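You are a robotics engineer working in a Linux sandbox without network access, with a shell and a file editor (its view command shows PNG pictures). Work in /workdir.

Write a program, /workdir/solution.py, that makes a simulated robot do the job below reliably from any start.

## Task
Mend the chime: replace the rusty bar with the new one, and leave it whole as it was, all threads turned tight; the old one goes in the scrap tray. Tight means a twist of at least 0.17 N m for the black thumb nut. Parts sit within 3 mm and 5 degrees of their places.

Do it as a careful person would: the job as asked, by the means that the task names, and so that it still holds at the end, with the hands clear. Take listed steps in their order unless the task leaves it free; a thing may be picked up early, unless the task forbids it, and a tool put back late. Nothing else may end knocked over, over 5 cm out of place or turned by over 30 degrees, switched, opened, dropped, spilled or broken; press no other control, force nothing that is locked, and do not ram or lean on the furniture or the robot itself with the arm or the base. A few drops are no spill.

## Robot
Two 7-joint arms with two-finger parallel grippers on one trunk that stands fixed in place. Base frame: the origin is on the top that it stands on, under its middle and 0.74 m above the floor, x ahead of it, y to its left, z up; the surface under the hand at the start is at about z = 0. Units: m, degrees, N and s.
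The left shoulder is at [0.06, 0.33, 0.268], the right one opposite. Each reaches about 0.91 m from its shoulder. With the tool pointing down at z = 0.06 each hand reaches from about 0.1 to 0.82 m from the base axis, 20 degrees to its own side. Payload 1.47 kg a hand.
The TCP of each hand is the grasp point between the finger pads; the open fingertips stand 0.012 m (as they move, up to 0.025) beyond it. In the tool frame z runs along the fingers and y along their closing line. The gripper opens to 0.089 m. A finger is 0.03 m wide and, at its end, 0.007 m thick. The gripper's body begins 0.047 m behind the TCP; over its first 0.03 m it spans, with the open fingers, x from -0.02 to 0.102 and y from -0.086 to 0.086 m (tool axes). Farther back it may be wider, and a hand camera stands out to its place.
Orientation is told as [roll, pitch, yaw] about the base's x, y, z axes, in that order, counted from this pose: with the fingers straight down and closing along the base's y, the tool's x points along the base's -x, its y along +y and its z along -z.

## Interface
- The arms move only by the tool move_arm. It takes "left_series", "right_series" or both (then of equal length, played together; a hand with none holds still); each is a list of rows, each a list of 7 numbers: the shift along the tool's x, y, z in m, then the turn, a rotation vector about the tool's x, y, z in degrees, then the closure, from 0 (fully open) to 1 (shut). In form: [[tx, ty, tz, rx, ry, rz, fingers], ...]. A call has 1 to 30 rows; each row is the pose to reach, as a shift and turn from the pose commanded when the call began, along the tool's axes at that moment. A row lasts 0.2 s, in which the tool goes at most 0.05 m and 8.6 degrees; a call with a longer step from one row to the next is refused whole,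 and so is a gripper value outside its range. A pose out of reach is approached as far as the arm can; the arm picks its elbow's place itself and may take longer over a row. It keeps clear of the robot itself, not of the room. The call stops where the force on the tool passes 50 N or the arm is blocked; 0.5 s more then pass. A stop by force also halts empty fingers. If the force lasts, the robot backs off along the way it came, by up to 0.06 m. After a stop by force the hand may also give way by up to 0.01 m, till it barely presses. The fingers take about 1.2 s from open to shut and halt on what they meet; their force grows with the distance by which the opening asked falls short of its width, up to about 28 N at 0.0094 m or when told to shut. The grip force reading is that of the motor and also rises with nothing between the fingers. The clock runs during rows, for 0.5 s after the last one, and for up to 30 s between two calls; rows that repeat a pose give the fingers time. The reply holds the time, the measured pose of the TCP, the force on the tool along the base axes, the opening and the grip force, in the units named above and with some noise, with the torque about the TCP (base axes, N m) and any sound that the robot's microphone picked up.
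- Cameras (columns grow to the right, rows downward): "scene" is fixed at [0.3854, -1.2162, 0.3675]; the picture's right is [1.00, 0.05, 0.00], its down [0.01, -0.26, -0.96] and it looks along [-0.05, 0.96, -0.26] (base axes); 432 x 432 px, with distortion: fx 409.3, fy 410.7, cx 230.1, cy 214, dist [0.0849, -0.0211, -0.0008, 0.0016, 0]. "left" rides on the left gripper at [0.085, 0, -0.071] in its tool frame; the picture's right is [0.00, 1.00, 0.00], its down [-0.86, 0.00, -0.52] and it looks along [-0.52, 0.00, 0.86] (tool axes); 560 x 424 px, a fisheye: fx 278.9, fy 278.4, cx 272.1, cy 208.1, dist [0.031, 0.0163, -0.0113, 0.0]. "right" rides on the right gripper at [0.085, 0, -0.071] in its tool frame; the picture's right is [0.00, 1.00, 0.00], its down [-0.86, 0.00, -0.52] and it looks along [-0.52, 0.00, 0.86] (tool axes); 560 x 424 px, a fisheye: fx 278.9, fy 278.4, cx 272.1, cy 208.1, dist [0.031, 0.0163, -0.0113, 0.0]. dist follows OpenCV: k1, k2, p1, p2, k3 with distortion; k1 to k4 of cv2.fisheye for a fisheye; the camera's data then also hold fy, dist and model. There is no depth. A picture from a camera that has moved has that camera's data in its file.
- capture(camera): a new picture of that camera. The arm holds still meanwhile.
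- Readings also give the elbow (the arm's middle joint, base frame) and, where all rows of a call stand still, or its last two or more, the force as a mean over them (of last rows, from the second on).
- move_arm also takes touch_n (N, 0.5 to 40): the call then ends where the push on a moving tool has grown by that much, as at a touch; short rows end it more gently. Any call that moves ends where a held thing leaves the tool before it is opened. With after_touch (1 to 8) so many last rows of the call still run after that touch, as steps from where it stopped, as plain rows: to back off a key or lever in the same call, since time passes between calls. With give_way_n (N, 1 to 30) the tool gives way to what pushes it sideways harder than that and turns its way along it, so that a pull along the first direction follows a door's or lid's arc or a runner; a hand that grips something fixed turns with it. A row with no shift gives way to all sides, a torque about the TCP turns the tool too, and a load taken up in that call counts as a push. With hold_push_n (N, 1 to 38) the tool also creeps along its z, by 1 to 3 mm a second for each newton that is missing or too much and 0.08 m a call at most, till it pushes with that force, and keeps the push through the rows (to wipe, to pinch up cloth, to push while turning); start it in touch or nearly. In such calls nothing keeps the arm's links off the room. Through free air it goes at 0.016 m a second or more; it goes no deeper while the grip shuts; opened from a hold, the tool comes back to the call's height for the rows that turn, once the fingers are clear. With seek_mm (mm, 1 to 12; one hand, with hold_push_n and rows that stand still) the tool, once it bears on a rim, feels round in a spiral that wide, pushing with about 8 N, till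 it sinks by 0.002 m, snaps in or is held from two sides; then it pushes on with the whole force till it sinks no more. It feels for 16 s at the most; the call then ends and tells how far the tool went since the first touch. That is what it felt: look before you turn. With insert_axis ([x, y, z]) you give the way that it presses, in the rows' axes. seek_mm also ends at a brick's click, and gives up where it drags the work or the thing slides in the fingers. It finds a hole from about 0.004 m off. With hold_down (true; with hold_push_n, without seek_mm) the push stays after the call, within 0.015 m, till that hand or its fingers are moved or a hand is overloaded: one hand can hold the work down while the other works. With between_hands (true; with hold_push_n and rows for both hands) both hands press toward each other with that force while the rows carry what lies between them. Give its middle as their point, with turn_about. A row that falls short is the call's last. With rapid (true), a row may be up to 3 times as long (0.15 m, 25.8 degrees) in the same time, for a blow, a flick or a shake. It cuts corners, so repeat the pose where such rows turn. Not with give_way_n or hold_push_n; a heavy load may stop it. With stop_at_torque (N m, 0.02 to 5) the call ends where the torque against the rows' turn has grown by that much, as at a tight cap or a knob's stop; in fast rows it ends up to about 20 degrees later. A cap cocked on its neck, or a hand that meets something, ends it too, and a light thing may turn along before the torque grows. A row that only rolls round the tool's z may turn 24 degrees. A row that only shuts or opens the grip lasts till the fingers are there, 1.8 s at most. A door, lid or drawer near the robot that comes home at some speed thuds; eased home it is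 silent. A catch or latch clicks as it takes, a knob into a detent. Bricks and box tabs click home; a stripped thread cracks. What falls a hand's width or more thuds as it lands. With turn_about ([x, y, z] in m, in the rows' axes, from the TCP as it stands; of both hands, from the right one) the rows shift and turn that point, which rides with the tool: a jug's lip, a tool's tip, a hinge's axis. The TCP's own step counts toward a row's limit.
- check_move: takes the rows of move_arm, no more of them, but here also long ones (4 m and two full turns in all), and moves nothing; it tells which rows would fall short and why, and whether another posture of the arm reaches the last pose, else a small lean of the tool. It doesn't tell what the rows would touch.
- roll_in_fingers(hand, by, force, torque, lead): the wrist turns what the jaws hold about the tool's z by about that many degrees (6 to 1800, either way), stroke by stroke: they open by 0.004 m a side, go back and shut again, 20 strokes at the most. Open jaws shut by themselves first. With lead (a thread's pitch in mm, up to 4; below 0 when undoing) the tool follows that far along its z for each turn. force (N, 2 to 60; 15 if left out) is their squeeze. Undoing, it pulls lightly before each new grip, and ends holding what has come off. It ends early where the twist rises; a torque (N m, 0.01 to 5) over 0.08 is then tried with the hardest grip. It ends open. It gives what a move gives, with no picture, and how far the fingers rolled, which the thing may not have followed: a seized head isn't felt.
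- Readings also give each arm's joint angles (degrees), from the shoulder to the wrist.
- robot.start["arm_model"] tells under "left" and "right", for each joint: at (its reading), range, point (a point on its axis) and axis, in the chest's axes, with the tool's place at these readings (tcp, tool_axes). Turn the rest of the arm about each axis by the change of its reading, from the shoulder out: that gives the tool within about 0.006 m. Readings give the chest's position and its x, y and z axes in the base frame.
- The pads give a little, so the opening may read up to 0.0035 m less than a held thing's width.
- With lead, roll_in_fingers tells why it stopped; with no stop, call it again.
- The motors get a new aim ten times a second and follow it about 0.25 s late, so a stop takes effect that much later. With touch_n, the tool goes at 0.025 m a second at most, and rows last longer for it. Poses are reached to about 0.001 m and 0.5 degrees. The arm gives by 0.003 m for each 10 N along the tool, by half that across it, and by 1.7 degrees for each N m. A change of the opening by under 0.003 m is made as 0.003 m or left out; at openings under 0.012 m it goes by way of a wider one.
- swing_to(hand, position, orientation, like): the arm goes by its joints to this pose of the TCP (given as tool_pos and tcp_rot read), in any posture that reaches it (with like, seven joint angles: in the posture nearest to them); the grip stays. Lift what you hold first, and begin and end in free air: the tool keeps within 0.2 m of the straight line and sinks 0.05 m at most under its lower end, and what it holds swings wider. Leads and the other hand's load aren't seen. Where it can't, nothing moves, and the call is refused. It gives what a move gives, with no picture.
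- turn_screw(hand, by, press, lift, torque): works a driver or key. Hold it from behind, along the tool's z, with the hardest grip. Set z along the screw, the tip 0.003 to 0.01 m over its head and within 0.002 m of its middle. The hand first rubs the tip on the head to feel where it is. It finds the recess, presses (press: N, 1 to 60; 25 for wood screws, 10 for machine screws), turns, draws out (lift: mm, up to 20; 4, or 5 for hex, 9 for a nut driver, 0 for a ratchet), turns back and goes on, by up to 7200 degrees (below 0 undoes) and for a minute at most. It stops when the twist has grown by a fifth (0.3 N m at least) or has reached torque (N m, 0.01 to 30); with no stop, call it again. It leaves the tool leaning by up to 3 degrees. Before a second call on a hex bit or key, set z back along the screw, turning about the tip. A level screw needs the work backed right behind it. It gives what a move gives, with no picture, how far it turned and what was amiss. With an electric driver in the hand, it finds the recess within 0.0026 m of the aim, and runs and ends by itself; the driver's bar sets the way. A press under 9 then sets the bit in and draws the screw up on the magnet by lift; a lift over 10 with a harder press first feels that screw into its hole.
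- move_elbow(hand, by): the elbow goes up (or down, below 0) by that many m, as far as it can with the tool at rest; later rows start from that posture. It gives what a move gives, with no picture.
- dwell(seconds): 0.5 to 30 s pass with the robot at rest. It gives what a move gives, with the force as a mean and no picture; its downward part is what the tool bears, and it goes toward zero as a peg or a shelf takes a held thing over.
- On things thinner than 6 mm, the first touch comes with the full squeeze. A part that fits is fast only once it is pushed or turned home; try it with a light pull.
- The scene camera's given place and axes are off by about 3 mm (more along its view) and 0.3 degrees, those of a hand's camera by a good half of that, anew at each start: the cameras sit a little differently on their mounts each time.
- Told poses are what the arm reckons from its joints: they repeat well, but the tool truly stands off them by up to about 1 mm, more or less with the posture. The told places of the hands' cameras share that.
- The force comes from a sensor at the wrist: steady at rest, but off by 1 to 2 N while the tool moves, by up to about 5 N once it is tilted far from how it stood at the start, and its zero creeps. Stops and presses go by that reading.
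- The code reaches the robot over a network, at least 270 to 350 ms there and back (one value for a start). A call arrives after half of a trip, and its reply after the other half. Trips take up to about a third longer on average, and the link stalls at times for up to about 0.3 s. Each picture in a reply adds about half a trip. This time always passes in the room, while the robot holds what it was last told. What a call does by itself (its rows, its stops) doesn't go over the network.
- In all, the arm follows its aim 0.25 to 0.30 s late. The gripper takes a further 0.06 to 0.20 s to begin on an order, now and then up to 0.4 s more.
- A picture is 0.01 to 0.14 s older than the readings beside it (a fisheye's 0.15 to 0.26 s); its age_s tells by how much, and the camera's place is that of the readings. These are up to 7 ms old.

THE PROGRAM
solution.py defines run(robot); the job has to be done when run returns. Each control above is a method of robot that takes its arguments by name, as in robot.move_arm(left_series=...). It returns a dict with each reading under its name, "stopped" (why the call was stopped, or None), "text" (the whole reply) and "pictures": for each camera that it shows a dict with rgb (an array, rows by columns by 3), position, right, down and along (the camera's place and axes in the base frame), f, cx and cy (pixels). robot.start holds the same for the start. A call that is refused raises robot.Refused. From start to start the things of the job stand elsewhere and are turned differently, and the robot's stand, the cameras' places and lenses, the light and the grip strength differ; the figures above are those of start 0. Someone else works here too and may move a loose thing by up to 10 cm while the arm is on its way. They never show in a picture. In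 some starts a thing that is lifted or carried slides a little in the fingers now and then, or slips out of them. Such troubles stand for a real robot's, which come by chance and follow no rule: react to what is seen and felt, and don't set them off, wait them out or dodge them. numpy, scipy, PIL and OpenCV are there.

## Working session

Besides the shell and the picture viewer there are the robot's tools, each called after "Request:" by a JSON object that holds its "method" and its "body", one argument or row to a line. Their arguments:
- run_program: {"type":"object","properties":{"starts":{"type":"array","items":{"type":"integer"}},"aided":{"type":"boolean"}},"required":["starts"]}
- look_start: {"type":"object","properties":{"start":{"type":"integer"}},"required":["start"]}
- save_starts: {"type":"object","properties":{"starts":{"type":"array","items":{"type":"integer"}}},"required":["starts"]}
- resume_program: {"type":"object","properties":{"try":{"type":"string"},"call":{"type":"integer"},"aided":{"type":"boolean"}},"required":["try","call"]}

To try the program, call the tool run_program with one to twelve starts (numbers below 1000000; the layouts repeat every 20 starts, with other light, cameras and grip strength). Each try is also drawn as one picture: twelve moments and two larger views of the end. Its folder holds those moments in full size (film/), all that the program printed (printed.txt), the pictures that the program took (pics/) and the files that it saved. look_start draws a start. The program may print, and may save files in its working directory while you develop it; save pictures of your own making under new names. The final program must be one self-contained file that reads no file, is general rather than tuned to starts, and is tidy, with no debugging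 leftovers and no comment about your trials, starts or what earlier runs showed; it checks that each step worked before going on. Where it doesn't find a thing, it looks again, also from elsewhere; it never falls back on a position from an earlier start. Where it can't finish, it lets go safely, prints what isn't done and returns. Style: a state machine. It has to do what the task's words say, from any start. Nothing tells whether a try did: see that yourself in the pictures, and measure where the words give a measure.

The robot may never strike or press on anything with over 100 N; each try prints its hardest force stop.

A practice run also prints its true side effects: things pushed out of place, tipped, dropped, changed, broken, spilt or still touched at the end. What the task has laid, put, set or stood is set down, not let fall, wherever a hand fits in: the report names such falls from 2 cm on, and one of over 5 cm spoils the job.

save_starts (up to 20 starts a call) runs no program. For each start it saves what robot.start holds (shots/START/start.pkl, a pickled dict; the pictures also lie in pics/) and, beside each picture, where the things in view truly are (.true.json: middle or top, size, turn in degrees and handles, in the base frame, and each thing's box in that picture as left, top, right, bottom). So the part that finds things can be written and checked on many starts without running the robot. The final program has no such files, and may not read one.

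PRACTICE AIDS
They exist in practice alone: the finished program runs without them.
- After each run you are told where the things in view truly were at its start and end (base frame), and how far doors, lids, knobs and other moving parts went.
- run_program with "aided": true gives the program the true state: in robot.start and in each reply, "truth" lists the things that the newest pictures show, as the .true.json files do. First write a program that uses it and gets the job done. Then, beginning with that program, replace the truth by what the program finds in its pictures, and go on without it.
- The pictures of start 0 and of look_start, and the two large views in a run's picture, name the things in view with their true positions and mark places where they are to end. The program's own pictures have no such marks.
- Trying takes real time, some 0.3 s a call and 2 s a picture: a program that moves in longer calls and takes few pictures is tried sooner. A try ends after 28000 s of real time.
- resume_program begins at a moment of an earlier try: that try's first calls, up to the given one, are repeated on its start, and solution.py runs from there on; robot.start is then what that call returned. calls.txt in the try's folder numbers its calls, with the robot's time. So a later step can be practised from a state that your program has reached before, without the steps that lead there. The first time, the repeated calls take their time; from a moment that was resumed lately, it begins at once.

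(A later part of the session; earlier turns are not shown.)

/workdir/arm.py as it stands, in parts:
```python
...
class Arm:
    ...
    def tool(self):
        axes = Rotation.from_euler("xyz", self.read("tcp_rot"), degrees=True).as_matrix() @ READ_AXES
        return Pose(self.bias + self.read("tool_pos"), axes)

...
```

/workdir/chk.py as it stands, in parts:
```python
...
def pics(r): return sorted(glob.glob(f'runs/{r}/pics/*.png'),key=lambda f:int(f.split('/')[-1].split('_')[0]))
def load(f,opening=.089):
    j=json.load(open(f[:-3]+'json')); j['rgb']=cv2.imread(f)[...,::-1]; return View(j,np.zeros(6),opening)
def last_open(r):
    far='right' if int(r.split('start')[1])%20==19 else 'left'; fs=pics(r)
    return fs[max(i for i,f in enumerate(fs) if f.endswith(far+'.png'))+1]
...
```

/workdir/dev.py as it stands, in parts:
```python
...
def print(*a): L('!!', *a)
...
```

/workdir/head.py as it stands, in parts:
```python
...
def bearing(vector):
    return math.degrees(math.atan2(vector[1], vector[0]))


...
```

View /workdir/runs/046_start325/film.png

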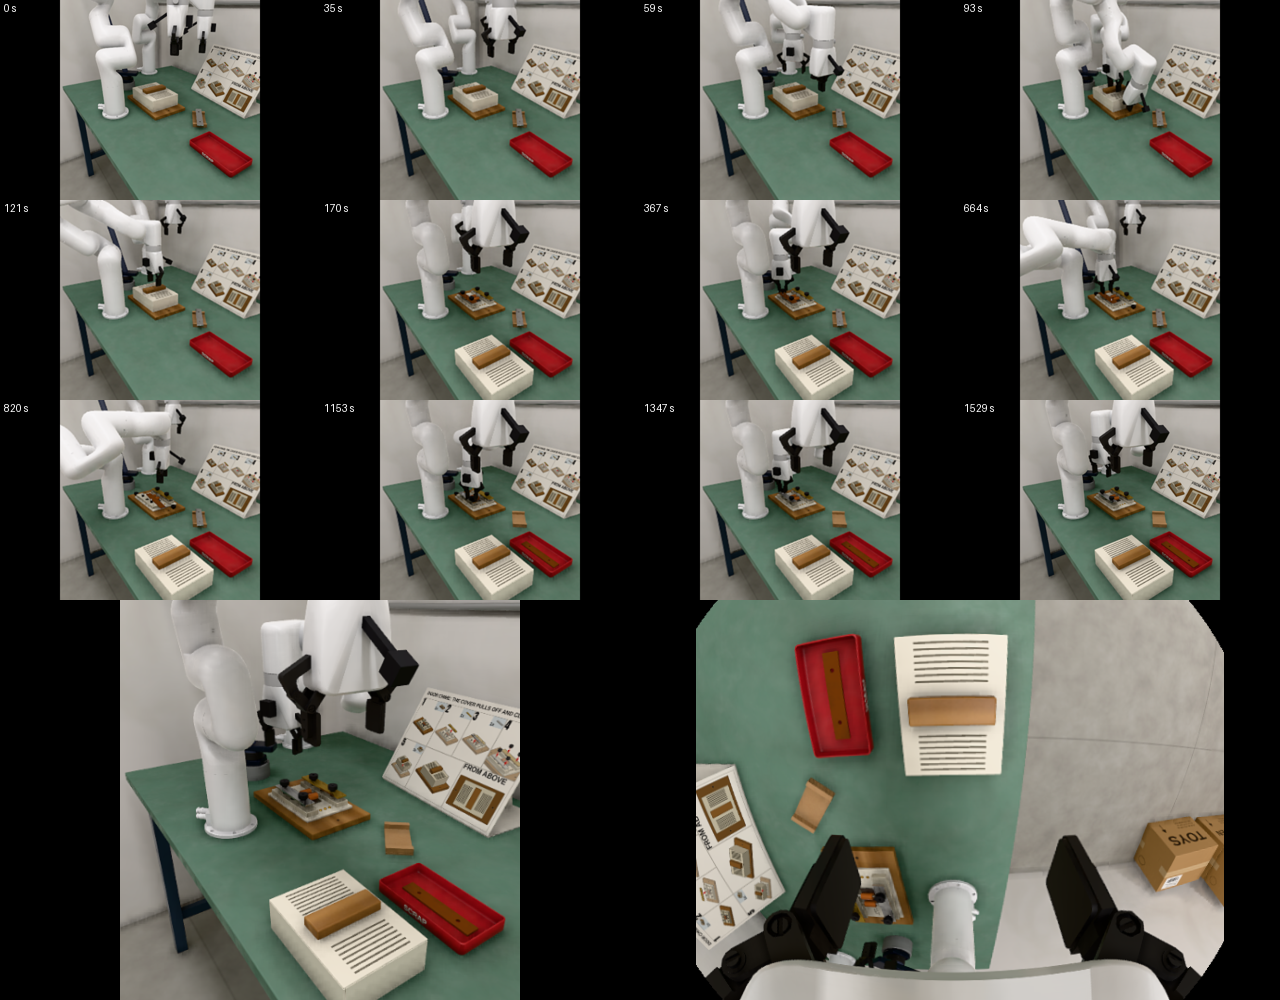

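```bash
cd /workdir; wc -l head.py see.py shapes.py arm.py job.py; cat job.py
```

```text
   85 head.py
  321 see.py
  114 shapes.py
  192 arm.py
  671 job.py
 1383 total


# ---------------------------------------------------------------- moving about the work

TRAVEL, HOVER, OVER_TABLE = 0.175, 0.115, 0.042
GATE = (0.23, -0.03, 0.0)  # in the chime's frame: the near arm comes and goes by this point
LEDGE_U, TIPPING_U, LEDGE_V = 0.125, 0.138, 0.032  # where the nuts are kept on the board
FINGERS = np.array([(x, side * y, z) for x in (-0.016, -0.008, 0.0, 0.008, 0.016) for side in (-1, 1)
                    for y, z in ((0.018, 0.0235), (0.027, 0.0235), (0.018, 0.008), (0.031, 0.008))])
PATIENCE = 20  # how often one state may be entered


class Workplace:
    """What is known of the things on the table, and the skills that all steps share.

    The arm whose shoulder stands next to the chime is called near, the other far.
    Only one of them works at a time while the other keeps out of its way.
    """

    def __init__(self, robot):
        self.arms = Arm(robot, "left"), Arm(robot, "right")
        self.near = self.far = self.worker = None
        self.posture = self.work_posture = "elbow up"  # of the near arm
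        self.chime = self.cover = self.tray = self.old_bar = self.new_bar = self.card = None
        self.cover_spot = None
        self.side = 1       # the sign of the chime's v toward the far arm
        self.mend_v = None  # the v of the bar to be replaced
        self.loose_nuts = []
        self.fast_nuts = {(u, v) for u in (-STUD_U, STUD_U) for v in (-BAR_V, BAR_V)}

    def point(self, u, v, z):
        return self.chime.pose.out([u, v, z])

    def heading(self, angle):
        """A heading counted from the chime's outer end toward the far arm."""
        return self.chime.pose.yaw + self.side * angle

    def rest_far(self):
        rest = self.far.shoulder + 0.3 * toward(self.heading(0)) + UP * SAFE_HEIGHT
        self.travel(self.far, rest, self.heading(0), width=WIDE)

    def take_posture(self, posture):
        """Swings the near arm into another posture, high over the place for the cover.

        Parked, its shoulder bulges away from the chime. With the elbow out, its hand comes closest to it.
        """
        near, outward = self.near, bearing(self.cover_spot.pose.p - self.near.shoulder)
        point, first = near.shoulder + 0.475 * toward(outward) + UP * 0.36, -near.sense * outward
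        drawn_in, joints = {"parked": (0.0, [-140, 0, first + 140, 90, 0, 90, 0]),
                            "elbow up": (0.135, [first, -26, 0, 120, 0, 86, 0]),
                            "elbow out": (0.0, [first + 120, -65, -60, 90, -60, 115, 45])}[posture]
        self.travel(near, point, outward, width=WIDE)
        near.swing(hand(point - drawn_in * toward(outward), outward), like=joints)
        self.posture = posture

    def use(self, arm):
        """Takes the other arm out of the way of this one."""
        if arm is self.near and self.worker is not arm:
            self.rest_far()
        posture = self.work_posture if arm is self.near else "parked"
        if posture != self.posture:
            self.take_posture(posture)
        self.worker = arm
        return arm

    def over_chime(self, point, radius=0.1):
        return span(point - self.chime.pose.p) < radius

    def travel(self, arm, point, heading, **options):
        """Takes the empty hand up, across and down."""
        arm.rise(TRAVEL)
        if arm is self.near:
            gate, by_gate = self.point(*GATE), self.over_chime(point) != self.over_chime(arm.aim.p)
        else:  # the far hand has room to rise and to turn round only over the middle of the chime
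            gate = self.chime.pose.p
            by_gate = (point[2] > 0.3) != (arm.aim.p[2] > 0.3) \
                or (point[2] < 0.3 and abs(wrap(heading - arm.heading)) > 90)
        if by_gate:
            arm.go(at_height(gate, arm.aim.p[2]), heading if arm is self.near else None)
            arm.go(at_height(gate, max(point[2], TRAVEL)), heading)
        if point[2] > arm.aim.p[2] + 0.002:
            arm.go(arm.in_reach(at_height(arm.aim.p, point[2])))
        elif point[2] < arm.aim.p[2] - 0.002:
            arm.go(arm.in_reach(at_height(point, arm.aim.p[2])), heading, **options)
        arm.go(point, heading, rest=1, **options)

    def carry(self, arm, goal):
        """Takes the load to over a level pose, as low as the things on the way allow."""
        stops = [Pose.level(arm.load.pose.p, arm.load.pose.yaw), goal]
        inner, outer = sorted(stops, key=lambda stop: span(stop.p - self.chime.pose.p))
        if self.over_chime(inner.p) and not self.over_chime(outer.p):
            end = math.copysign(LEDGE_U, self.chime.pose.into(outer.p)[0])
            gate = Pose.level(self.point(*GATE), inner.yaw) if arm is self.near \
                else Pose.level(self.point(end, self.mend_v, 0.0), outer.yaw)
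            if span(gate.p - outer.p) > 0.01:
                stops.insert(1, gate)
        works = 0.1 + corners(arm.load.thing.shape)[:, 0].max()
        for first, last in zip(stops, stops[1:]):
            u = self.chime.pose.into([first.p, last.p])[:, 0]
            height = arm.load.thing.grip.clear if u.min() < works and u.max() > -works else OVER_TABLE
            arm.shift(UP * (height - arm.load.foot), step=0.012, rest=1)
            self.look(arm)
            arm.move(arm.carrying(Pose(at_height(last.p, height), last.R)), step=0.02, rest=1)

    def look(self, arm):
        """Takes a picture, notes how the load sits in the fingers and masks it."""
        view = arm.look()
        if arm.load:
            thing = arm.load.thing
            found = max((fit([view], thing.shape, view.tool.then(arm.hold.shifted(UP * slide)),
                             thing.grip.play, (6, 3, 2), view.tool.R) for slide in (0.0, 0.004, 0.008)),
                        key=lambda found: found.share)
            if found.sound:
                arm.hold = view.tool.sees(found.pose)
            arm.load.pose = view.tool.then(arm.hold)
            view.mask(arm.load.corners)
        return view

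    def mask_twins(self, view, item):
        """Keeps the other nuts out of the search for one."""
        if item.thing is NUT:
            for nut in self.loose_nuts:
                if nut is not item:
                    view.mask(nut.corners, margin=0)
            for u, v in self.fast_nuts:
                view.mask(self.point(u, v, SEAT + BAR_THICK) + corners(NUT.shape), margin=0)

    def sight(self, view, item, radius=0.13):
        """Updates an item from a picture; False where it does not show."""
        thing, guess = item.thing, item.pose
        level = guess.tilt < 4
        if level:
            guess = Pose.level(guess.p * (FLAT if item in (self.chime, self.tray) else 1), guess.yaw)
        self.mask_twins(view, item)
        found = fit([view], thing.shape, guess, thing.play)
        if level and thing is not NUT and not (found.sound and found.share > 0.75):
            other = recognise([view], thing, guess.p, radius, guess.p[2])
            found = other if other and (other.share > found.share or not found.sound) else found
        if found.sound:
            item.pose = found.pose.facing(guess.yaw) if level else found.pose
        return found.sound

    def look_from(self, arm, point, heading):
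        self.travel(arm, arm.in_reach(point), heading, width=WIDE)
        return self.look(arm)

    def find(self, arm, item, heading):
        """Looks for an item from over its last place; for a large one also from higher up."""
        for height, turn in ((TRAVEL, 0), (0.28, 0), (0.28, 40), (0.28, -40)):
            if self.sight(self.look_from(arm, at_height(item.pose.p, height), heading + turn), item):
                return
            if item.thing.grip:
                item.lost = True
                break
        raise Setback(f"the {item.thing.name} is not where it was left")

    def look_round(self, item, point):
        """Pictures from three sides of a point, kept toward the chime's centre line, where there is room."""
        u, v, z = self.chime.pose.into(point)
        arm, views = self.use(self.near if u > 0.2 else self.far if u < -0.05 else self.worker), []
        for angle in (0, 45, 90) if abs(wrap(arm.heading - self.heading(0))) < 45 else (90, 45, 0):
            place = self.point(u + 0.04 * toward(angle)[0], v - np.clip(v, -0.06, 0.06), z)
            views.append(self.look_from(arm, place, self.heading(angle)))
            self.mask_twins(views[-1], item)
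        return views

    def search(self, item):
        """Finds a lost item near its last place or along the table, then works out how it lies."""
        for point in (at_height(item.middle, item.top + 0.17),
                      *(self.point(u, 0.0, 0.29) for u in (0.3, 0.5, 0.1, -0.1))):
            found = locate(self.look_round(item, point), item.thing, point, 0.25)
            if found:
                item.pose = found.pose
                views = self.look_round(item, at_height(item.middle, max(item.top + 0.08, HOVER)))
                found = refit(views, item.thing, found.pose)
                item.pose = found.pose if found.sound else item.pose
                item.lost = item.foot < -0.006
                if not item.lost:
                    return
        raise Setback(f"the {item.thing.name} is not to be seen")

    def calibrate(self, arm, u, angles):
        """Finds the chime and the camera's true seat from pictures at several headings."""
        views = []
        for angle in angles:
            self.travel(arm, self.point(u, 0.0, 0.19), self.heading(angle), width=WIDE)
            views.append(self.look(arm))
        self.sight(views[-1], self.chime)
        guess = Pose.level(self.chime.pose.p * FLAT, self.chime.pose.yaw)
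        found = fit(views, self.chime.thing.shape, guess, ON_TABLE, calibrate=True)
        if not found.sound:
            raise Setback("the pictures of the chime do not agree")
        self.chime.pose = found.pose

    def clashes(self, tool):
        """How much the fingers, opened for a nut, would come down on other things."""
        points, others = tool.out(FINGERS), (self.chime, self.card, self.new_bar, self.tray, self.cover)
        return sum(part.depth(item.pose.into(points)).sum() for item in others for part in item.thing.shape)

    def nut_grip(self, nut, heading, lean):
        """The tool pose that takes a nut with most room for the fingers; after a miss, the next best."""
        turns = (0, 30, -30, 60, -60, 90)
        if 15 < nut.pose.tilt < 165:
            heading += wrap(bearing(nut.pose.R[:, 2]) - heading, 180)
        point = at_height(nut.middle, nut.foot + NUT.grip.height + 0.00012 * abs(lean))
        poses = [min((hand(point + (slide + 0.0001 * lean) * toward(heading + turn), heading + turn, lean)
                      for slide in (0.0, 0.004, -0.004, 0.008, -0.008)), key=self.clashes) for turn in turns]
        return sorted(poses, key=self.clashes)[nut.misses % len(poses)]

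    def grip_pose(self, item, heading, lean):
        """The tool pose that takes an item as it lies; after repeated misses, elsewhere along it."""
        if item.thing is NUT:
            return self.nut_grip(item, heading, lean)
        grip = item.thing.grip
        item.pose = item.pose.facing(heading - self.side * grip.across)
        lies = item.pose if item.pose.tilt < 30 else Pose.level(item.pose.p, item.pose.yaw)
        pose = lies.then(hand(UP * grip.height, self.side * grip.across))
        return pose.shifted(pose.R[:, 0] * grip.length * (0, 0, 0.25, -0.25, 0.4, -0.4)[item.misses % 6])

    def grasp(self, arm, item, heading, lean=0.0):
        """Takes hold of an item that has just been found, and looks out for it on the way."""
        grip, name, is_nut = item.thing.grip, item.thing.name, item.thing is NUT

        def check(leeway, may_hide):
            before = item.pose.p
            if not (self.sight(self.look(arm), item) or may_hide) or span(item.pose.p - before) > leeway:
                raise Setback(f"the {name} is no longer where it was")

        goal = self.grip_pose(item, heading, lean)
        way = max(0.04, HOVER - goal.p[2])
        self.travel(arm, goal.out(-UP * way), bearing(goal.R[:, 0]), width=grip.opening)
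        check(0.01, may_hide=is_nut)
        goal = self.grip_pose(item, heading, lean)
        arm.settle(Pose(goal.out(UP * (0.01 - way)), goal.R), 0.001)
        slack = item.top - item.foot - 0.005 if is_nut else 0.0075
        if arm.feel(goal.R[:, 2] * arm.tool.into(goal.p)[2], 4, step=0.005) and arm.tool.into(goal.p)[2] > slack:
            item.lost, item.misses = True, item.misses + 1
            raise Setback(f"something keeps the fingers from the {name}")
        check(0.003, may_hide=item.thing is not COVER)
        arm.fingers(0.0)
        if not (EMPTY if is_nut else 0.55 * grip.width) < arm.read("grip_width") < 1.2 * grip.width:
            arm.fingers(grip.opening)
            item.lost, item.misses = True, item.misses + 1
            raise Setback(f"the fingers missed the {name}")
        if is_nut and item.pose.tilt < 15:
            item.pose = Pose.level(item.pose.p, arm.heading)
        item.misses = 0
        arm.take(item)
        self.look(arm)

    def fetch(self, arm, item, heading):
        """Finds an item, takes it and lifts it free, unless it is in the hand; False where it is fast."""
        if arm.load is not item:
            if item.lost:
                self.search(item)
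            else:
                self.find(self.use(arm), item, heading)
            self.grasp(self.use(arm), item, heading)
            if arm.feel(UP * 0.012, 7, step=0.002):
                arm.fingers(item.thing.grip.opening)
        return arm.load is item

    def lower(self, arm, support, place, gap, within=0.0005):
        """Lines the load up over its place on a support and lowers it till it touches.

        Gives the load's pose as seen from that place.
        """
        for _ in range(6):
            goal = support.pose.then(place).shifted(UP * gap)
            miss = goal.sees(arm.load.pose)
            if span(miss.p) > 0.01:
                self.carry(arm, goal)
            elif span(miss.p) < within and abs(miss.p[2]) < 0.002 and angle_of(miss.R) < 1000 * within:
                break
            else:
                arm.settle(arm.carrying(goal.shifted(UP * max(miss.p[2], 0.0))), 0.7 * within)
                if miss.p[2] > 0.002 and arm.feel(-UP * miss.p[2], 4, step=0.004):
                    arm.shift(UP * 0.01, rest=1)
            view = self.look(arm)
            if support.thing and not self.sight(view, support) and support is self.tray:
                raise Setback("the scrap tray is no longer where it was")
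        else:
            if span(miss.p) > 4 * within or miss.p[2] > 0.005:
                raise Setback(f"the {arm.load.thing.name} could not be lined up")
        arm.feel(-UP * (gap + 0.006), 2.5)
        view = self.look(arm)
        if support.thing:
< truncated lines 294-385 >
...ver did not come loose")
        return self.lay_cover_aside

    def lay_cover_aside(self):
        near = self.use(self.near)
        if not self.fetch(near, self.cover, self.heading(90)):
            return self.loosen_cover
        miss = self.lower(near, self.cover_spot, Pose.level(0 * UP, 0), 0.01, within=0.003)
        if miss.p[2] > 0.005:
            raise Setback("the cover does not reach the table")
        self.release(near)
        return self.inspect_chime

    def inspect_chime(self):
        """Tells the rusty bar from the brass one."""
        far = self.use(self.far)
        for angle in (90, 50, 130):
            self.travel(far, self.point(0.0, 0.0, TRAVEL), self.heading(angle))
            view = self.look(far)
            for v in (-BAR_V, BAR_V):
                chime = Item(open_chime(brass_v=-v), self.chime.pose)
                found = recognise([view], chime.thing, chime.pose.p, 0.13)
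                if found and abs(wrap(found.pose.yaw - chime.pose.yaw)) < 90:
                    old_bar = Item(OLD_BAR, found.pose.then(Pose.level([0.0, v, SEAT], 0)))
                    if self.sight(view, old_bar, 0.01):
                        self.chime.thing, self.chime.pose = chime.thing, found.pose
                        self.old_bar, self.mend_v = old_bar, v
                        return self.undo_nut
        raise Setback("the rusty bar is not to be seen")

    def nut_on_stud(self, u, v, heading):
        """Hovers over a stud; gives the foot of the nut on it, or None where there is none."""
        far = self.use(self.far)
        if not self.over_chime(far.aim.p):
            self.find(far, self.chime, self.heading(60))
        self.travel(far, self.point(u, v, HOVER), heading, width=NUT.grip.opening)
        view, before = self.look(far), self.chime.pose.p
        if not self.sight(view, self.chime) or span(self.chime.pose.p - before) > 0.01:
            self.find(far, self.chime, self.heading(60))
            if span(self.chime.pose.p - before) > 0.01:
                raise Setback("the chime is no longer where it was")
            self.travel(far, self.point(u, v, HOVER), heading, width=NUT.grip.opening)
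            view = self.look(far)
        guess = self.chime.pose.then(Pose.level([u, v, SEAT + BAR_THICK + 0.003], 0))
        found = fit([view], NUT.shape, guess, (0.0003, 0.0003, 0.005, SET, SET, SET), (8, 4, 2))
        return found.pose if found.sound else None

    def roll_nut(self, foot, **options):
        """Rolls the nut on a stud until that stops; False where it does not.

        The empty hand then turns back, since its camera may have no room to rise by the near arm.
        """
        far = self.far
        far.settle(hand(foot.p + UP * NUT.grip.height, self.heading(60)))
        stopped = any(far.roll(**options) for _ in range(6))
        if far.read("grasp_force") < 5:
            far.go(far.aim.p, self.heading(60))
        return stopped

    def undo_nut(self):
        far, u = self.far, self.to_undo[0]
        foot = self.nut_on_stud(u, self.mend_v, self.heading(60))
        nut = Item(NUT, self.chime.pose.then(Pose.level([u, self.mend_v, STUD_TOP], 0)))
        if foot:
            if not self.roll_nut(foot, by=-1800, lead=-1.0) or far.read("grasp_force") < 5:
                raise Setback("the thumb nut did not come off")
            nut.pose = Pose.level(at_height(foot.p, far.tool.p[2] - NUT.grip.height), far.heading)
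            far.take(nut)
        self.loose_nuts.append(nut)
        self.fast_nuts.remove((self.to_undo.pop(0), self.mend_v))
        return self.lay_nut_aside

    def lay_nut_aside(self):
        """Stands the nut in the far hand on the board: the first at its inner end, the second at its outer."""
        far, nut = self.far, self.loose_nuts[-1]
        if not far.load:
            return self.recover_nut
        u, v = (-LEDGE_U, self.mend_v) if len(self.loose_nuts) == 1 else (LEDGE_U, self.side * LEDGE_V)
        if self.lower(far, self.chime, Pose.level([u, v, LEDGE], 0), 0.008, within=0.002).p[2] > 0.004:
            raise Setback("the thumb nut does not reach the board")
        nut.pose = Pose.level(at_height(nut.pose.p, LEDGE), nut.pose.yaw)
        if not self.release(far):
            raise Setback("the thumb nut did not stay on the board")
        return self.undo_nut if self.to_undo else self.start_nut if self.to_fit else self.scrap_old_bar

    def recover_nut(self):
        """Finds a fallen nut and, unless the far hand can take it as it stands, moves it one step on.

        It is brought to the ledge and laid along the chime; there the near hand, which has room
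        to lean, tips it over stroke by stroke until it stands on its neck.
        """
        nut, place = self.loose_nuts[-1], self.point(TIPPING_U, self.side * LEDGE_V, LEDGE)
        if not self.worker.load:
            self.search(nut)
            lies, reached = self.chime.pose.sees(nut.pose), span(nut.middle - self.far.shoulder) < 0.7
            if lies.tilt < 15 and self.to_fit and span(lies.p - [self.to_fit[0], self.mend_v, 0.0]) < 0.003:
                return self.start_nut
            if lies.tilt > 15 and span(nut.middle - place) < 0.025 and abs(lies.R[1, 2]) < 0.35:
                self.grasp(self.use(self.near), nut, self.heading(0), lean=-25 if lies.R[0, 2] < -0.3 else 25)
            else:
                inward = self.heading(0) - 30 * np.sign(lies.p[1])
                self.grasp(self.use(self.far if reached else self.near), nut, inward)
                if reached and lies.tilt < 15:
                    return self.lay_nut_aside
        arm, lean = self.worker, 0.0
        if abs(arm.lean) > 10:
            lean = np.clip(arm.lean - math.copysign(nut.pose.tilt, arm.lean), -50, 25)
        arm.shift(UP * (NUT.grip.clear - nut.foot), step=0.012)
        arm.go(at_height(place, arm.aim.p[2]), self.heading(0), step=0.02)
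        goal = hand(arm.aim.p, arm.heading, lean)
        arm.move(goal.shifted((place - goal.then(arm.hold).out(UP * NUT_HEAD)) * FLAT), rest=1)
        lowest = min(nut.foot, arm.aim.out(FINGERS)[:, 2].min())
        arm.feel(UP * (place[2] - lowest + (0.004 if lean else -0.01)), 3, step=0.003)
        arm.fingers(NUT.grip.opening)
        arm.shift(UP * 0.07, step=0.015)
        return self.recover_nut

    def in_tray(self, item):
        return (np.abs(self.tray.pose.into(item.corners)) < (0.1, 0.055, 0.02)).all()

    def scrap_old_bar(self):
        if span(self.point(0.0, self.mend_v, 0.0) - self.near.shoulder) < 0.2:
            self.work_posture = "elbow out"
        near, old_bar = self.use(self.near), self.old_bar
        if old_bar.lost:
            self.search(old_bar)
        elif not near.load:
            self.find(near, self.tray, self.heading(0))
            self.calibrate(near, 0.03, (80, 40, 0))
        if near.load or not self.in_tray(old_bar):
            if not self.fetch(near, old_bar, self.heading(0)):
                raise Setback("the rusty bar is stuck")
            miss = self.lower(near, self.tray, Pose.level(UP * TRAY_FLOOR, 0), 0.014, within=0.004)
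            if miss.p[2] > 0.012 or span(miss.p) > 0.015:
                raise Setback("the rusty bar does not reach the floor of the tray")
            old_bar.pose = Pose.level(at_height(old_bar.pose.p, TRAY_FLOOR), old_bar.pose.yaw)
            if not self.release(near) or not self.in_tray(old_bar):
                raise Setback("the rusty bar does not lie in the tray")
        return self.seat_new_bar

    def seat_new_bar(self):
        near, seat = self.use(self.near), Pose.level([0.0, self.mend_v, SEAT], 0)
        if not self.fetch(near, self.new_bar, self.heading(0)):
            raise Setback("the new bar is stuck")
        if self.lower(near, self.chime, seat, 0.016, within=0.0005).p[2] > 0.005:
            near.shift(UP * 0.008, step=0.004, rest=1)
            raise Setback("the new bar does not go down over the studs")
        self.new_bar.pose = self.chime.pose.then(seat)
        if not self.release(near) or span(self.new_bar.pose.p - self.point(*seat.p)) > 0.0025:
            raise Setback("the new bar does not lie on its seat")
        self.work_posture, self.to_fit = "elbow up", [STUD_U, -STUD_U]
        return self.start_nut

    def start_nut(self):
        """Sets a nut on its stud, gives it a third of a turn and tugs to feel that it has caught."""
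        nut, u = self.loose_nuts[-1], self.to_fit[0]
        if nut.lost:
            return self.recover_nut
        far = self.use(self.far)
        if self.fetch(far, nut, self.heading(0)):
            place = Pose.level([u, self.mend_v, STUD_TOP], 60 * self.side + 60)
            if span(self.lower(far, self.chime, place, 0.005, within=0.0005).p) < 0.0025:
                far.play([far.carrying(Pose.level(nut.pose.p, nut.pose.yaw - 8 * k)) for k in range(1, 16)],
                         hold_push_n=4)
            if not far.feel(UP * 0.006, 4, step=0.0007):
                nut.misses += 1
                nut.lost = nut.misses > 2
                raise Setback("the thumb nut has not caught its thread")
            far.fingers(NUT.grip.opening)
        self.loose_nuts.pop()
        self.fast_nuts.add((u, self.mend_v))
        return self.run_nut_down

    def run_nut_down(self):
        u = self.to_fit[0]
        foot = self.nut_on_stud(u, self.mend_v, self.heading(60))
        if not foot:
            self.fast_nuts.remove((u, self.mend_v))
            self.loose_nuts.append(Item(NUT, Pose.level(self.point(u, self.mend_v, STUD_TOP), 0)))
            self.loose_nuts[-1].lost = True
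            return self.start_nut
        if not self.roll_nut(foot, by=1800, lead=1.0, torque=0.25):
            raise Setback("the thumb nut does not get tight")
        foot = self.nut_on_stud(u, self.mend_v, self.heading(60))
        if not foot or self.chime.pose.into(foot.p)[2] > SEAT + BAR_THICK + 0.002:
            raise Setback("the thumb nut is not down on the bar")
        self.to_fit.pop(0)
        self.to_snug.append((u, self.mend_v))
        if self.to_fit:
            return self.start_nut
        self.to_snug += [(-STUD_U, -self.mend_v), (STUD_U, -self.mend_v)]
        return self.snug_nut

    def snug_nut(self):
        """Turns a nut on in small steps until the wrist feels well over the twist asked for."""
        far, (u, v), twists = self.far, self.to_snug[0], []
        foot = self.nut_on_stud(u, v, self.heading(0) + 15)
        if not foot:
            raise Setback("a thumb nut is not to be seen")
        far.settle(hand(foot.p + UP * NUT.grip.height, self.heading(0) + 15))
        far.fingers(0.0)
        while len(twists) < 4 or (np.mean(twists[-4:]) < 0.24 and len(twists) < (30 if v == self.mend_v else 9)):
            far.go(far.aim.p, far.heading - 3)
            twists.append(far.read("moment")[2])
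        far.fingers(NUT.grip.opening)
        if np.mean(twists[-4:]) < 0.19:
            raise Setback("a thumb nut is not tight")
        self.to_snug.pop(0)
        return self.snug_nut if self.to_snug else self.close_cover

    def cover_sits(self):
        """Measures the cover and the board in one picture, since a push may shift both."""
        view = self.look_from(self.near, at_height(self.chime.pose.p, 0.26), self.heading(90))
        self.cover.lost = not self.sight(view, self.cover)
        view.mask(self.cover.corners)
        board = fit([view], [BOARD], Pose.level(self.cover.pose.p * FLAT, self.cover.pose.yaw), ON_TABLE)
        if self.cover.lost or not board.sound:
            return False
        self.chime.pose, miss = board.pose.facing(self.chime.pose.yaw), board.pose.sees(self.cover.pose)
        return span(miss.p) < 0.003 and abs(miss.yaw) < 3

    def close_cover(self):
        near, seat = self.use(self.near), Pose.level(UP * LEDGE, 0)
        if not (near.load or self.cover.lost or self.over_chime(self.cover.pose.p, 0.2)):
            self.find(near, self.chime, self.heading(90))
        if self.fetch(near, self.cover, self.heading(90)):
            if self.lower(near, self.chime, seat, 0.014, within=0.0007).p[2] > 0.004:
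                near.shift(UP * 0.01, step=0.004, rest=1)
                raise Setback("the cover does not go down on the board")
            for push in (10, 16, 22, 28, 34, 38):
                near.play([near.aim] * 8, hold_push_n=push)
                if "snap" in near.reply["text"]:
                    break
            else:
                near.shift(UP * 0.02, step=0.004, rest=1)
                raise Setback("the cover has not snapped on")
            self.cover.pose = self.chime.pose.then(seat)
            self.release(near)
        if not self.cover_sits():
            raise Setback("the cover does not sit on the board")
        return self.clear_hands

    def clear_hands(self):
        self.travel(self.near, self.point(0.23, 0.0, 0.26), self.heading(0), width=WIDE)

    def back_off(self):
        """After a setback: empty hands rise and open, and the near arm takes its posture anew."""
        if self.cover and self.worker is self.near and not self.near.load:
            self.posture = None
        for arm in self.arms:
            if not arm.load and arm.aim.p[2] < TRAVEL:
                try:
                    arm.rise(TRAVEL, step=0.015)
                except Setback:
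                    if not self.chime or arm.aim.p[2] < HOVER:
                        raise
                    arm.go(at_height(self.chime.pose.p, arm.aim.p[2]))  # there is room to rise from here
                arm.fingers(WIDE)

    def give_up(self):
        """Sets down what is still held and takes the hands away."""
        for arm in self.arms:
            if arm.load:
                opening = arm.load.thing.grip.opening
                with suppress(Setback):
                    arm.feel(-UP * (arm.load.foot + 0.005), 3, step=0.003)
                arm.fingers(opening)
        self.back_off()


def run(robot):
    job = Job(robot)
    stages = [(job.find_chime, "finding the things"), (job.loosen_cover, "taking the cover off"),
              (job.undo_nut, "undoing the thumb nuts"), (job.scrap_old_bar, "scrapping the rusty bar"),
              (job.seat_new_bar, "seating the new bar"), (job.start_nut, "tightening the thumb nuts"),
              (job.close_cover, "putting the cover on"), (job.clear_hands, "clearing the hands")]
    state, visits = job.find_chime, Counter()
    while state and visits[state] < PATIENCE:
        visits[state] += 1
        if len(stages) > 1 and state == stages[1][0]:
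            stages.pop(0)
        try:
            state = state()
        except (Setback, robot.Refused) as trouble:
            print(f"{stages[0][1]}: {trouble}")
            with suppress(Setback, robot.Refused):
                job.back_off()
    if state:
        with suppress(Setback, robot.Refused):
            job.give_up()
        print(f"Not done: {', '.join(words for _, words in stages)}.")
    else:
        print("The chime is mended.")
```

```bash
cd /workdir; cat arm.py; sed -n 290,390p job.py
```

```text
# ---------------------------------------------------------------- the arms

class Setback(Exception):
    """A step did not work out; it may be tried again."""


WIDE, EMPTY, SAFE_HEIGHT = 0.089, 0.003, 0.33
DOWN = np.diag([1.0, -1.0, -1.0])
READ_AXES = np.diag([-1.0, 1.0, -1.0])


def hand(point, heading, lean=0.0):
    """A tool pose with the fingers down, the camera side toward heading and dipped by lean."""
    return Pose(point, Rotation.from_euler("yz", [lean, heading], degrees=True).as_matrix() @ DOWN)


def heading_and_tilt(R):
    axis = np.cross(-UP, R[:, 2])
    tilt = axis / max(np.linalg.norm(axis), 1e-9) * math.atan2(np.linalg.norm(axis), -R[2, 2])
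    return bearing(Rotation.from_rotvec(-tilt).apply(R[:, 0])), tilt


def angle_of(R):
    return math.degrees(Rotation.from_matrix(R).magnitude())


class Item:
    """A loose thing and where it was last; once it is lost it may lie anywhere near, any way up."""

    def __init__(self, thing, pose):
        self.thing, self.pose = thing, pose
        self.lost, self.misses = False, 0

    @property
    def corners(self):
        return self.pose.out(corners(self.thing.shape))

    @property
    def foot(self):
        return self.corners[:, 2].min()

    @property
    def top(self):
        return self.corners[:, 2].max()

    @property
    def middle(self):
        return self.pose.out(self.thing.shape[0].middle)


class Arm:
    def __init__(self, robot, name):
        self.robot, self.name = robot, name
        self.sense = 1 if name == "left" else -1
        self.shoulder = np.array([0.06, 0.33 * self.sense, 0.0])
        self.mount = np.zeros(6)  # how the camera truly sits, against its told place
        self.bias = np.zeros(3)   # from the told place of the tool to the one that the pictures go by
        self.load, self.hold = None, None  # the item in the fingers and its pose in the tool's frame
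        self.closure = 0.0
        self.reply = robot.start
        self.aim = self.tool

    def read(self, key):
        return self.reply[f"{self.name}_{key}"]

    @property
    def tool(self):
        axes = Rotation.from_euler("xyz", self.read("tcp_rot"), degrees=True).as_matrix() @ READ_AXES
        return Pose(self.bias + self.read("tool_pos"), axes)

    @property
    def heading(self):
        return heading_and_tilt(self.aim.R)[0]

    @property
    def lean(self):
        return math.degrees(math.asin(-self.aim.R[2, 0]))

    def look(self):
        picture = self.robot.capture(camera=self.name)["pictures"][self.name]
        view = View(picture, self.mount, self.read("grip_width"))
        drift = 0.3 * (view.tool.p - self.tool.p)
        self.bias, self.aim = self.bias + drift, self.aim.shifted(drift)
        return view

    def check_load(self):
        if self.load:
            item, item.pose = self.load, self.tool.then(self.hold)
            if "left the tool" in self.reply["text"] or self.read("grip_width") < EMPTY:
                self.load, item.lost = None, True
                raise Setback(f"the {item.thing.name} slipped from the fingers")

    def play(self, poses, closure=None, **options):
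        """Runs through the poses; False where a touch or a twist ended that early."""
        self.closure = self.closure if closure is None else closure
        while poses:
            steps = [self.aim.sees(pose) for pose in poses[:30]]
            count = next((k for k, step in enumerate(steps) if angle_of(step.R) > 160), len(steps))
            rows = [[*map(float, step.p), *map(float, Rotation.from_matrix(step.R).as_rotvec(degrees=True)),
                     self.closure] for step in steps[:count]]
            self.reply = self.robot.move_arm(**{f"{self.name}_series": rows}, **options)
            goal, poses = poses[count - 1], poses[count:]
            stopped, short = self.reply["stopped"], "out of reach" in self.reply["text"]
            self.aim = self.tool if stopped or short or "hold_push_n" in options else goal
            self.check_load()
            if stopped and options:
                return False
            miss = self.tool.sees(goal)
            if stopped or (short and (poses or np.linalg.norm(miss.p) > 0.005 or angle_of(miss.R) > 2)):
                raise Setback(f"the {self.name} arm fell short: {stopped or 'out of reach'}")
        return True

    def move(self, goal, width=None, step=0.035, rest=0, **options):
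        """Goes straight to a pose, turning the way round that keeps the wrist within its range."""
        (first, first_tilt), (last, last_tilt) = heading_and_tilt(self.aim.R), heading_and_tilt(goal.R)
        swept = wrap(bearing(goal.p - self.shoulder) - bearing(self.aim.p - self.shoulder))
        wrist = self.sense * self.read("joint angles")[6] - swept
        spin = wrap(last - first + wrist) - wrist
        turn = abs(spin) + math.degrees(np.linalg.norm(last_tilt - first_tilt))
        count = max(1, math.ceil(max(np.linalg.norm(goal.p - self.aim.p) / step, turn / 7.5)))
        poses = [Pose(self.aim.p + k * (goal.p - self.aim.p),
                      Rotation.from_rotvec(first_tilt + k * (last_tilt - first_tilt)).as_matrix()
                      @ hand(UP, first + k * spin).R) for k in np.arange(1, count + 1) / count]
        return self.play(poses + poses[-1:] * rest, None if width is None else 1 - width / WIDE, **options)

    def go(self, point, heading=None, **options):
        return self.move(hand(point, self.heading if heading is None else heading), **options)

    def shift(self, shift, **options):
        return self.move(self.aim.shifted(shift), **options)

    def rise(self, height, **options):
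        if self.aim.p[2] < height - 0.002:
            self.shift(UP * (height - self.aim.p[2]), **options)

    def settle(self, goal, within=0.0006):
        """Goes to a pose and takes out the play of the joints."""
        if np.linalg.norm(goal.p - self.tool.p) > 0.004 or angle_of(self.tool.sees(goal).R) > 3:
            self.move(goal, rest=1)
        for _ in range(4):
            miss = self.tool.sees(goal)
            if span(miss.p) < within and abs(miss.p[2]) < 0.0015 and angle_of(miss.R) < 0.4:
                break
            self.move(self.aim.nudged(0.7 * np.append(miss.p, Rotation.from_matrix(miss.R).as_rotvec())), rest=1)

    def feel(self, shift, force, step=0.0015):
        """Feels its way along a shift; True where something stops it twice at the same place."""
        goal, stop = self.aim.shifted(shift), None
        for _ in range(5):
            if self.move(goal, step=step, rest=1, touch_n=force):
                return False
            if stop is not None and abs(self.tool.p[2] - stop) < 0.001:
                break
            stop = self.tool.p[2]
        return True

    def in_reach(self, point):
        """The nearest point at this height that the hand gets to with its fingers down."""
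        reach, way = math.sqrt(0.649 ** 2 - point[2] ** 2) + 0.056, (point - self.shoulder) * FLAT
        return point + way * (np.clip(span(way), 0.165, reach) / span(way) - 1)

    def raise_elbow(self):
        self.reply = self.robot.move_elbow(hand=self.name, by=0.2)
        self.aim = self.tool

    def take(self, item):
        """Notes that the shut fingers hold this item, midway between them."""
        hold = self.tool.sees(item.pose)
        self.load, self.hold = item, Pose(hold.p * [1, 0, 1], hold.R)

    def fingers(self, width):
        self.load = None
        self.play([self.aim], 1 - width / WIDE)

    def carrying(self, pose):
        """The tool pose that brings the load to this pose."""
        return pose.then(self.hold.inverse())

    def roll(self, **options):
        """Turns a nut stroke by stroke; tells why that stopped, or None."""
        self.reply = self.robot.roll_in_fingers(hand=self.name, **options)
        self.aim = self.tool
        self.closure = 1.0 if self.read("grasp_force") > 5 else max(0.0, 1 - self.read("grip_width") / WIDE)
        return self.reply["stopped"]

    def swing(self, pose, like):
        angles = Rotation.from_matrix(pose.R @ READ_AXES).as_euler("xyz", degrees=True)
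        self.reply = self.robot.swing_to(hand=self.name, position=[*map(float, pose.p - self.bias)],
                                         orientation=[*map(float, angles)], like=[*map(float, like)])
        self.aim = self.tool

    def release(self, arm):
        """Lets go, rises and checks by a picture that the item has stayed."""
        item, left = arm.load, arm.load.pose
        arm.fingers(item.thing.grip.opening)
        arm.shift(UP * 0.05, step=0.015, rest=1)
        item.lost = not self.sight(self.look(arm), item) or span(item.pose.p - left.p) > 0.005
        return not item.lost


# ---------------------------------------------------------------- the state machine

class Job(Workplace):
    """Each state does one step, checks it and returns the state that follows."""

    def __init__(self, robot):
        super().__init__(robot)
        self.to_undo = [-STUD_U, STUD_U]
        self.to_fit = []
        self.to_snug = []

    def find_chime(self):
        for arm in self.arms:
            arm.rise(SAFE_HEIGHT)
        for turn in (0, 60, -60, 120, -120):
            fits = []
            for arm in self.arms:
                arm.go(arm.aim.p, bearing(arm.aim.p - arm.shoulder) + turn, rest=1)
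                fits.append(recognise([arm.look()], CLOSED_CHIME, arm.aim.p, 0.55))
            if any(fits):
                pose = min(filter(None, fits), key=lambda found: found.doubt).pose
                self.chime = Item(CLOSED_CHIME, Pose.level(pose.p * FLAT, pose.yaw).facing(bearing(pose.p)))
                self.near, self.far = sorted(self.arms, key=lambda arm: span(arm.shoulder - pose.p))
                self.side = 1 if self.chime.pose.into(self.far.shoulder)[1] > 0 else -1
                return self.survey_table
        raise Setback("the chime is not to be seen")

    def survey_table(self):
        near, views = self.use(self.near), []
        self.calibrate(near, 0.03, (80, 40, 0))
        for u, v in ((0.25, -0.03), (0.42, -0.12), (0.56, -0.1), (0.45, 0.05), (0.35, -0.22)):
            self.travel(near, near.in_reach(self.point(u, v, SAFE_HEIGHT)), self.heading(0))
            views.append(near.look())
            if len(views) >= 3:
                tray = recognise(views, TRAY, self.point(0.35, 0.0, 0.0), 0.4)
                new_bar = recognise(views, NEW_BAR, self.point(0.35, 0.0, 0.0), 0.4, CARD_REST)
                if tray and new_bar:
                    self.tray = Item(TRAY, tray.pose.facing(self.heading(0)))
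                    self.new_bar, self.card = Item(NEW_BAR, new_bar.pose), Item(CARD, new_bar.pose)
                    self.cover_spot = Item(None, self.free_spot(views))
                    return self.loosen_cover
        raise Setback("the new bar or the scrap tray is not to be seen")

    def free_spot(self, views):
        """A place on the bare table for the cover, in easy reach and with room all round."""
        u, v = np.meshgrid(np.arange(0.0, 0.9, 0.007), np.arange(-0.5, 0.5, 0.005))
        grid = self.chime.pose.out(np.dstack([u, v, np.zeros_like(u)]))
        bare = np.max([view.likeness("green", grid) for view in views], axis=0) > 0.5
        room = 0.005 * cv2.distanceTransform(cv2.medianBlur(bare.astype(np.uint8), 3), cv2.DIST_C, 3)
        reach = np.linalg.norm(grid - self.near.shoulder, axis=2)
        merit = np.where((u > 0.3) & (reach < 0.66), np.minimum(room, 0.13) - 0.1 * np.abs(reach - 0.48), 0.0)
        if merit.max() < 0.07:
            raise Setback("there is no room to lay the cover down")
        return Pose.level(grid[np.unravel_index(merit.argmax(), merit.shape)] * FLAT, self.heading(0))

    def loosen_cover(self):
        """The near hand holds the board down while the far hand pulls the cover off its catch."""
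        near, far = self.near, self.far
        self.travel(near, self.point(0.26, -0.03 * self.side, 0.2), self.heading(0), width=0.0)
        near.raise_elbow()
        self.calibrate(far, 0.0, (40, 130, 90))
        self.cover = Item(COVER, self.chime.pose.then(Pose.level(UP * LEDGE, 0)))
        held_at = self.cover.pose.p
        near.move(hand(self.point(0.18, 0.0, 0.107), self.heading(0), lean=25))
        near.move(hand(self.point(0.139, 0.0, 0.055), self.heading(0), lean=25), rest=1)
        if not near.feel(-UP * 0.016, 3, step=0.002):
            raise Setback("the hand missed the board")
        near.shift(-UP * 0.004, rest=2)
        self.grasp(far, self.cover, self.heading(90))
        loose, start = False, far.tool.p[2]
        while not loose and span(self.cover.pose.p - held_at) < 0.008 and far.aim.p[2] < start + 0.03:
            far.shift(UP * 0.003, rest=2)
            loose = far.tool.p[2] > start + 0.006 and far.read("ft_force")[2] > -4
        far.feel(-UP * (far.tool.p[2] - start + 0.008), 2.5)
        self.release(far)
        self.rest_far()
        near.shift(UP * 0.03 + 0.01 * toward(self.heading(0)))
        near.go(self.point(0.2, 0.0, 0.19), self.heading(0), width=WIDE)
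        if not loose:
            raise Setback("the cover did not come loose")
        return self.lay_cover_aside

    def lay_cover_aside(self):
        near = self.use(self.near)
        if not self.fetch(near, self.cover, self.heading(90)):
            return self.loosen_cover
        miss = self.lower(near, self.cover_spot, Pose.level(0 * UP, 0), 0.01, within=0.003)
        if miss.p[2] > 0.005:
            raise Setback("the cover does not reach the table")
        self.release(near)
        return self.inspect_chime
```

```bash
cd /workdir; wc -l runs/046_start325/calls.txt; sed -n '570,660p' runs/046_start325/calls.txt | cut -c1-220
```

```text
654 runs/046_start325/calls.txt
570 1410.9 s capture
571 1414.1 s move_arm
572 1415.7 s move_arm
573 1416.0 s capture
574 1417.6 s move_arm
575 1419.2 s move_arm
576 1420.5 s move_arm
577 1421.8 s move_arm
578 1423.1 s move_arm
579 1424.4 s move_arm
580 1424.8 s capture
581 1426.8 s move_arm
582 1427.2 s capture
583 1430.2 s move_arm
584 1431.6 s move_arm
585 1432.0 s capture
586 1433.5 s move_arm
587 1435.0 s move_arm
588 1436.3 s move_arm
589 1437.7 s move_arm
590 1439.0 s move_arm
591 1440.3 s move_arm
592 1440.7 s capture
593 1442.7 s move_arm
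594 1444.0 s move_arm
595 1444.4 s capture
596 1447.9 s move_arm
597 1449.4 s move_arm
598 1449.7 s capture
599 1451.3 s move_arm
600 1452.8 s move_arm
601 1454.1 s move_arm
602 1456.2 s move_arm
603 1457.5 s move_arm
604 1458.8 s move_arm
605 1459.2 s capture
606 1461.5 s move_arm
607 1463.0 s move_arm
608 1463.4 s capture
609 1465.5 s move_arm
610 1467.1 s move_arm
611 1468.4 s move_arm
612 1469.7 s move_arm
613 1471.8 s move_arm
614 1473.2 s move_arm
615 1473.6 s capture
616 1475.5 s move_arm
617 1476.9 s move_arm
618 1477.2 s capture
619 1479.5 s move_arm
620 1481.0 s move_arm
621 1481.4 s capture
622 1483.3 s move_arm
623 1484.8 s move_arm
624 1486.2 s move_arm
625 1487.5 s move_arm
626 1488.8 s move_arm
627 1490.1 s move_arm
628 1490.5 s capture
629 1492.4 s move_arm
630 1492.8 s capture
631 1494.8 s move_arm
632 1496.1 s move_arm
633 1497.4 s move_arm
634 1498.8 s move_arm
635 1499.1 s capture
636 1501.4 s move_arm
637 1502.9 s move_arm
638 1503.3 s capture
639 1505.3 s move_arm
640 1507.6 s move_arm
641 1508.9 s move_arm
642 1511.0 s move_arm
643 1512.3 s move_arm
644 1513.8 s move_arm
645 1514.2 s capture
646 1516.4 s move_arm
647 1517.9 s move_arm
648 1518.3 s capture
649 1520.3 s move_arm
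650 1521.7 s move_arm
651 1523.1 s move_arm
652 1525.2 s move_arm
653 1527.4 s move_arm
654 1529.3 s move_arm
```

```bash
cd /workdir; sed -n '440,575p' runs/046_start325/calls.txt | awk '{printf "%s:%s:%s  ", $1,$2,$4} END {print ""}'; cat chk.py; ls runs/046_start325/pics | tail -90 | grep png | tr '\n' ' '
```

```text
440:1242.1:move_arm  441:1243.4:move_arm  442:1243.8:capture  443:1245.4:move_arm  444:1246.7:move_arm  445:1248.0:move_arm  446:1249.3:move_arm  447:1249.7:capture  448:1252.1:move_arm  449:1253.5:move_arm  450:1253.9:capture  451:1255.5:move_arm  452:1257.0:move_arm  453:1258.3:move_arm  454:1258.7:capture  455:1260.9:move_arm  456:1262.3:move_arm  457:1262.7:capture  458:1264.3:move_arm  459:1265.8:move_arm  460:1267.1:move_arm  461:1268.4:move_arm  462:1269.8:move_arm  463:1271.1:move_arm  464:1271.4:capture  465:1275.3:move_arm  466:1276.8:move_arm  467:1277.2:capture  468:1278.8:move_arm  469:1280.3:move_arm  470:1281.6:move_arm  471:1282.9:move_arm  472:1284.2:move_arm  473:1284.6:capture  474:1288.1:move_arm  475:1289.7:move_arm  476:1290.1:capture  477:1291.7:move_arm  478:1293.2:move_arm  479:1294.7:move_arm  480:1296.2:move_arm  481:1297.5:move_arm  482:1298.8:move_arm  483:1299.2:capture  484:1300.8:move_arm  485:1302.1:move_arm  486:1303.4:move_arm  487:1304.7:move_arm  488:1305.1:capture  489:1306.6:move_arm  490:1307.0:capture  491:1309.4:move_arm  492:1310.8:move_arm  493:1311.1:capture  494:1312.7:move_arm  495:1314.2:move_arm  496:1315.6:move_arm  497:1316.9:move_arm  498:1317.3:capture  499:1319.9:move_arm  500:1321.2:move_arm  501:1321.6:capture  502:1323.2:move_arm  503:1324.7:move_arm  504:1326.0:move_arm  505:1327.4:move_arm  506:1328.7:move_arm  507:1330.0:move_arm  508:1330.5:capture  509:1332.0:move_arm  510:1333.4:move_arm  511:1334.7:move_arm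  512:1336.0:move_arm  513:1336.4:capture  514:1338.0:move_arm  515:1339.3:move_arm  516:1339.7:capture  517:1341.9:move_arm  518:1343.4:move_arm  519:1343.7:capture  520:1345.3:move_arm  521:1346.8:move_arm  522:1348.1:move_arm  523:1348.5:capture  524:1350.7:move_arm  525:1352.2:move_arm  526:1352.5:capture  527:1354.1:move_arm  528:1355.6:move_arm  529:1356.9:move_arm  530:1358.2:move_arm  531:1359.5:move_arm  532:1360.8:move_arm  533:1361.2:capture  534:1363.5:move_arm  535:1365.0:move_arm  536:1365.4:capture  537:1367.0:move_arm  538:1368.5:move_arm  539:1369.8:move_arm  540:1371.2:move_arm  541:1372.5:move_arm  542:1372.8:capture  543:1375.4:move_arm  544:1376.7:move_arm  545:1377.1:capture  546:1378.7:move_arm  547:1380.2:move_arm  548:1381.5:move_arm  549:1382.9:move_arm  550:1384.2:move_arm  551:1384.6:capture  552:1387.1:move_arm  553:1389.1:move_arm  554:1390.7:move_arm  555:1391.0:capture  556:1392.7:move_arm  557:1394.2:move_arm  558:1395.5:move_arm  559:1396.8:move_arm  560:1398.2:move_arm  561:1398.5:capture  562:1401.5:move_arm  563:1403.1:move_arm  564:1403.4:capture  565:1405.0:move_arm  566:1406.6:move_arm  567:1407.8:move_arm  568:1409.2:move_arm  569:1410.5:move_arm  570:1410.9:capture  571:1414.1:move_arm  572:1415.7:move_arm  573:1416.0:capture  574:1417.6:move_arm  575:1419.2:move_arm  
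# measures the new bar's seat in the last open-chime picture of unaided runs:  chk.py RUNDIR...
import glob,json,sys,re,numpy as np,cv2
exec(open('vers/v4.py').read())
def pics(r): return sorted(glob.glob(f'runs/{r}/pics/*.png'),key=lambda f:int(f.split('/')[-1].split('_')[0]))
def load(f,opening=.089):
    j=json.load(open(f[:-3]+'json')); j['rgb']=cv2.imread(f)[...,::-1]; return View(j,np.zeros(6),opening)
def last_open(r):
    far='right' if int(r.split('start')[1])%20==19 else 'left'; fs=pics(r)
    return fs[max(i for i,f in enumerate(fs) if f.endswith(far+'.png'))+1]
if __name__=='__main__':
  for r in sys.argv[1:]:
    v=load(last_open(r)); c=recognise([v],open_chime(BAR_V),v.tool.p,.13)
    b=fit([v],NEW_BAR.shape,c.pose.then(Pose.level([0,-BAR_V,SEAT],0))); q=c.pose.sees(b.pose)
    nuts=[fit([v],NUT.shape,c.pose.then(Pose.level([u,-BAR_V,SEAT+BAR_THICK],0)),(.003,.003,.0005,SET,SET,SET),(8,4,2)) for u in(-STUD_U,STUD_U)]
    print(r,'bar off seat mm',np.round((q.p-[0,-BAR_V,SEAT])*1e3,1),'deg %.1f share %.2f'%(q.yaw,b.share),'nuts',[(np.round(c.pose.into(n.pose.p)*1e3).tolist(),round(float(n.share),2)) for n in nuts])
501_left.png 504_left.png 511_left.png 514_left.png 521_left.png 524_left.png 531_left.png 536_left.png 538_left.png 541_left.png 546_left.png 549_left.png 556_left.png 561_left.png 564_left.png 567_left.png 572_left.png 575_left.png 582_left.png 585_left.png 591_left.png 594_left.png 600_left.png 604_left.png 610_left.png 613_left.png 619_left.png 622_left.png 630_left.png 632_left.png 635_left.png 642_left.png 645_left.png 648_left.png 655_left.png 658_left.png 665_left.png 668_left.png 671_left.png 678_left.png 680_left.png 686_left.png 689_left.png 696_left.png 699_left.png 
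```

```bash
cd /workdir; cat > t325.py <<'E'
from chk import *
r='046_start325'
fs=pics(r)
v=load(last_open(r)) if False else None
import sys
for f in fs[-75:]:
    v=load(f)
    R=v.tool.R
    print(f.split('/')[-1], np.round(v.tool.p*1000,1), 'head %.1f'%bearing(R[:,0]), 'tilt %.1f'%math.degrees(math.acos(-R[2,2])))
E
python t325.py
```

```text
Traceback (most recent call last):
  File "/workdir/t325.py", line 9, in <module>
    print(f.split('/')[-1], np.round(v.tool.p*1000,1), 'head %.1f'%bearing(R[:,0]), 'tilt %.1f'%math.degrees(math.acos(-R[2,2])))
                                                                                                             ~~~~~~~~~^^^^^^^^^
ValueError: math domain error
```

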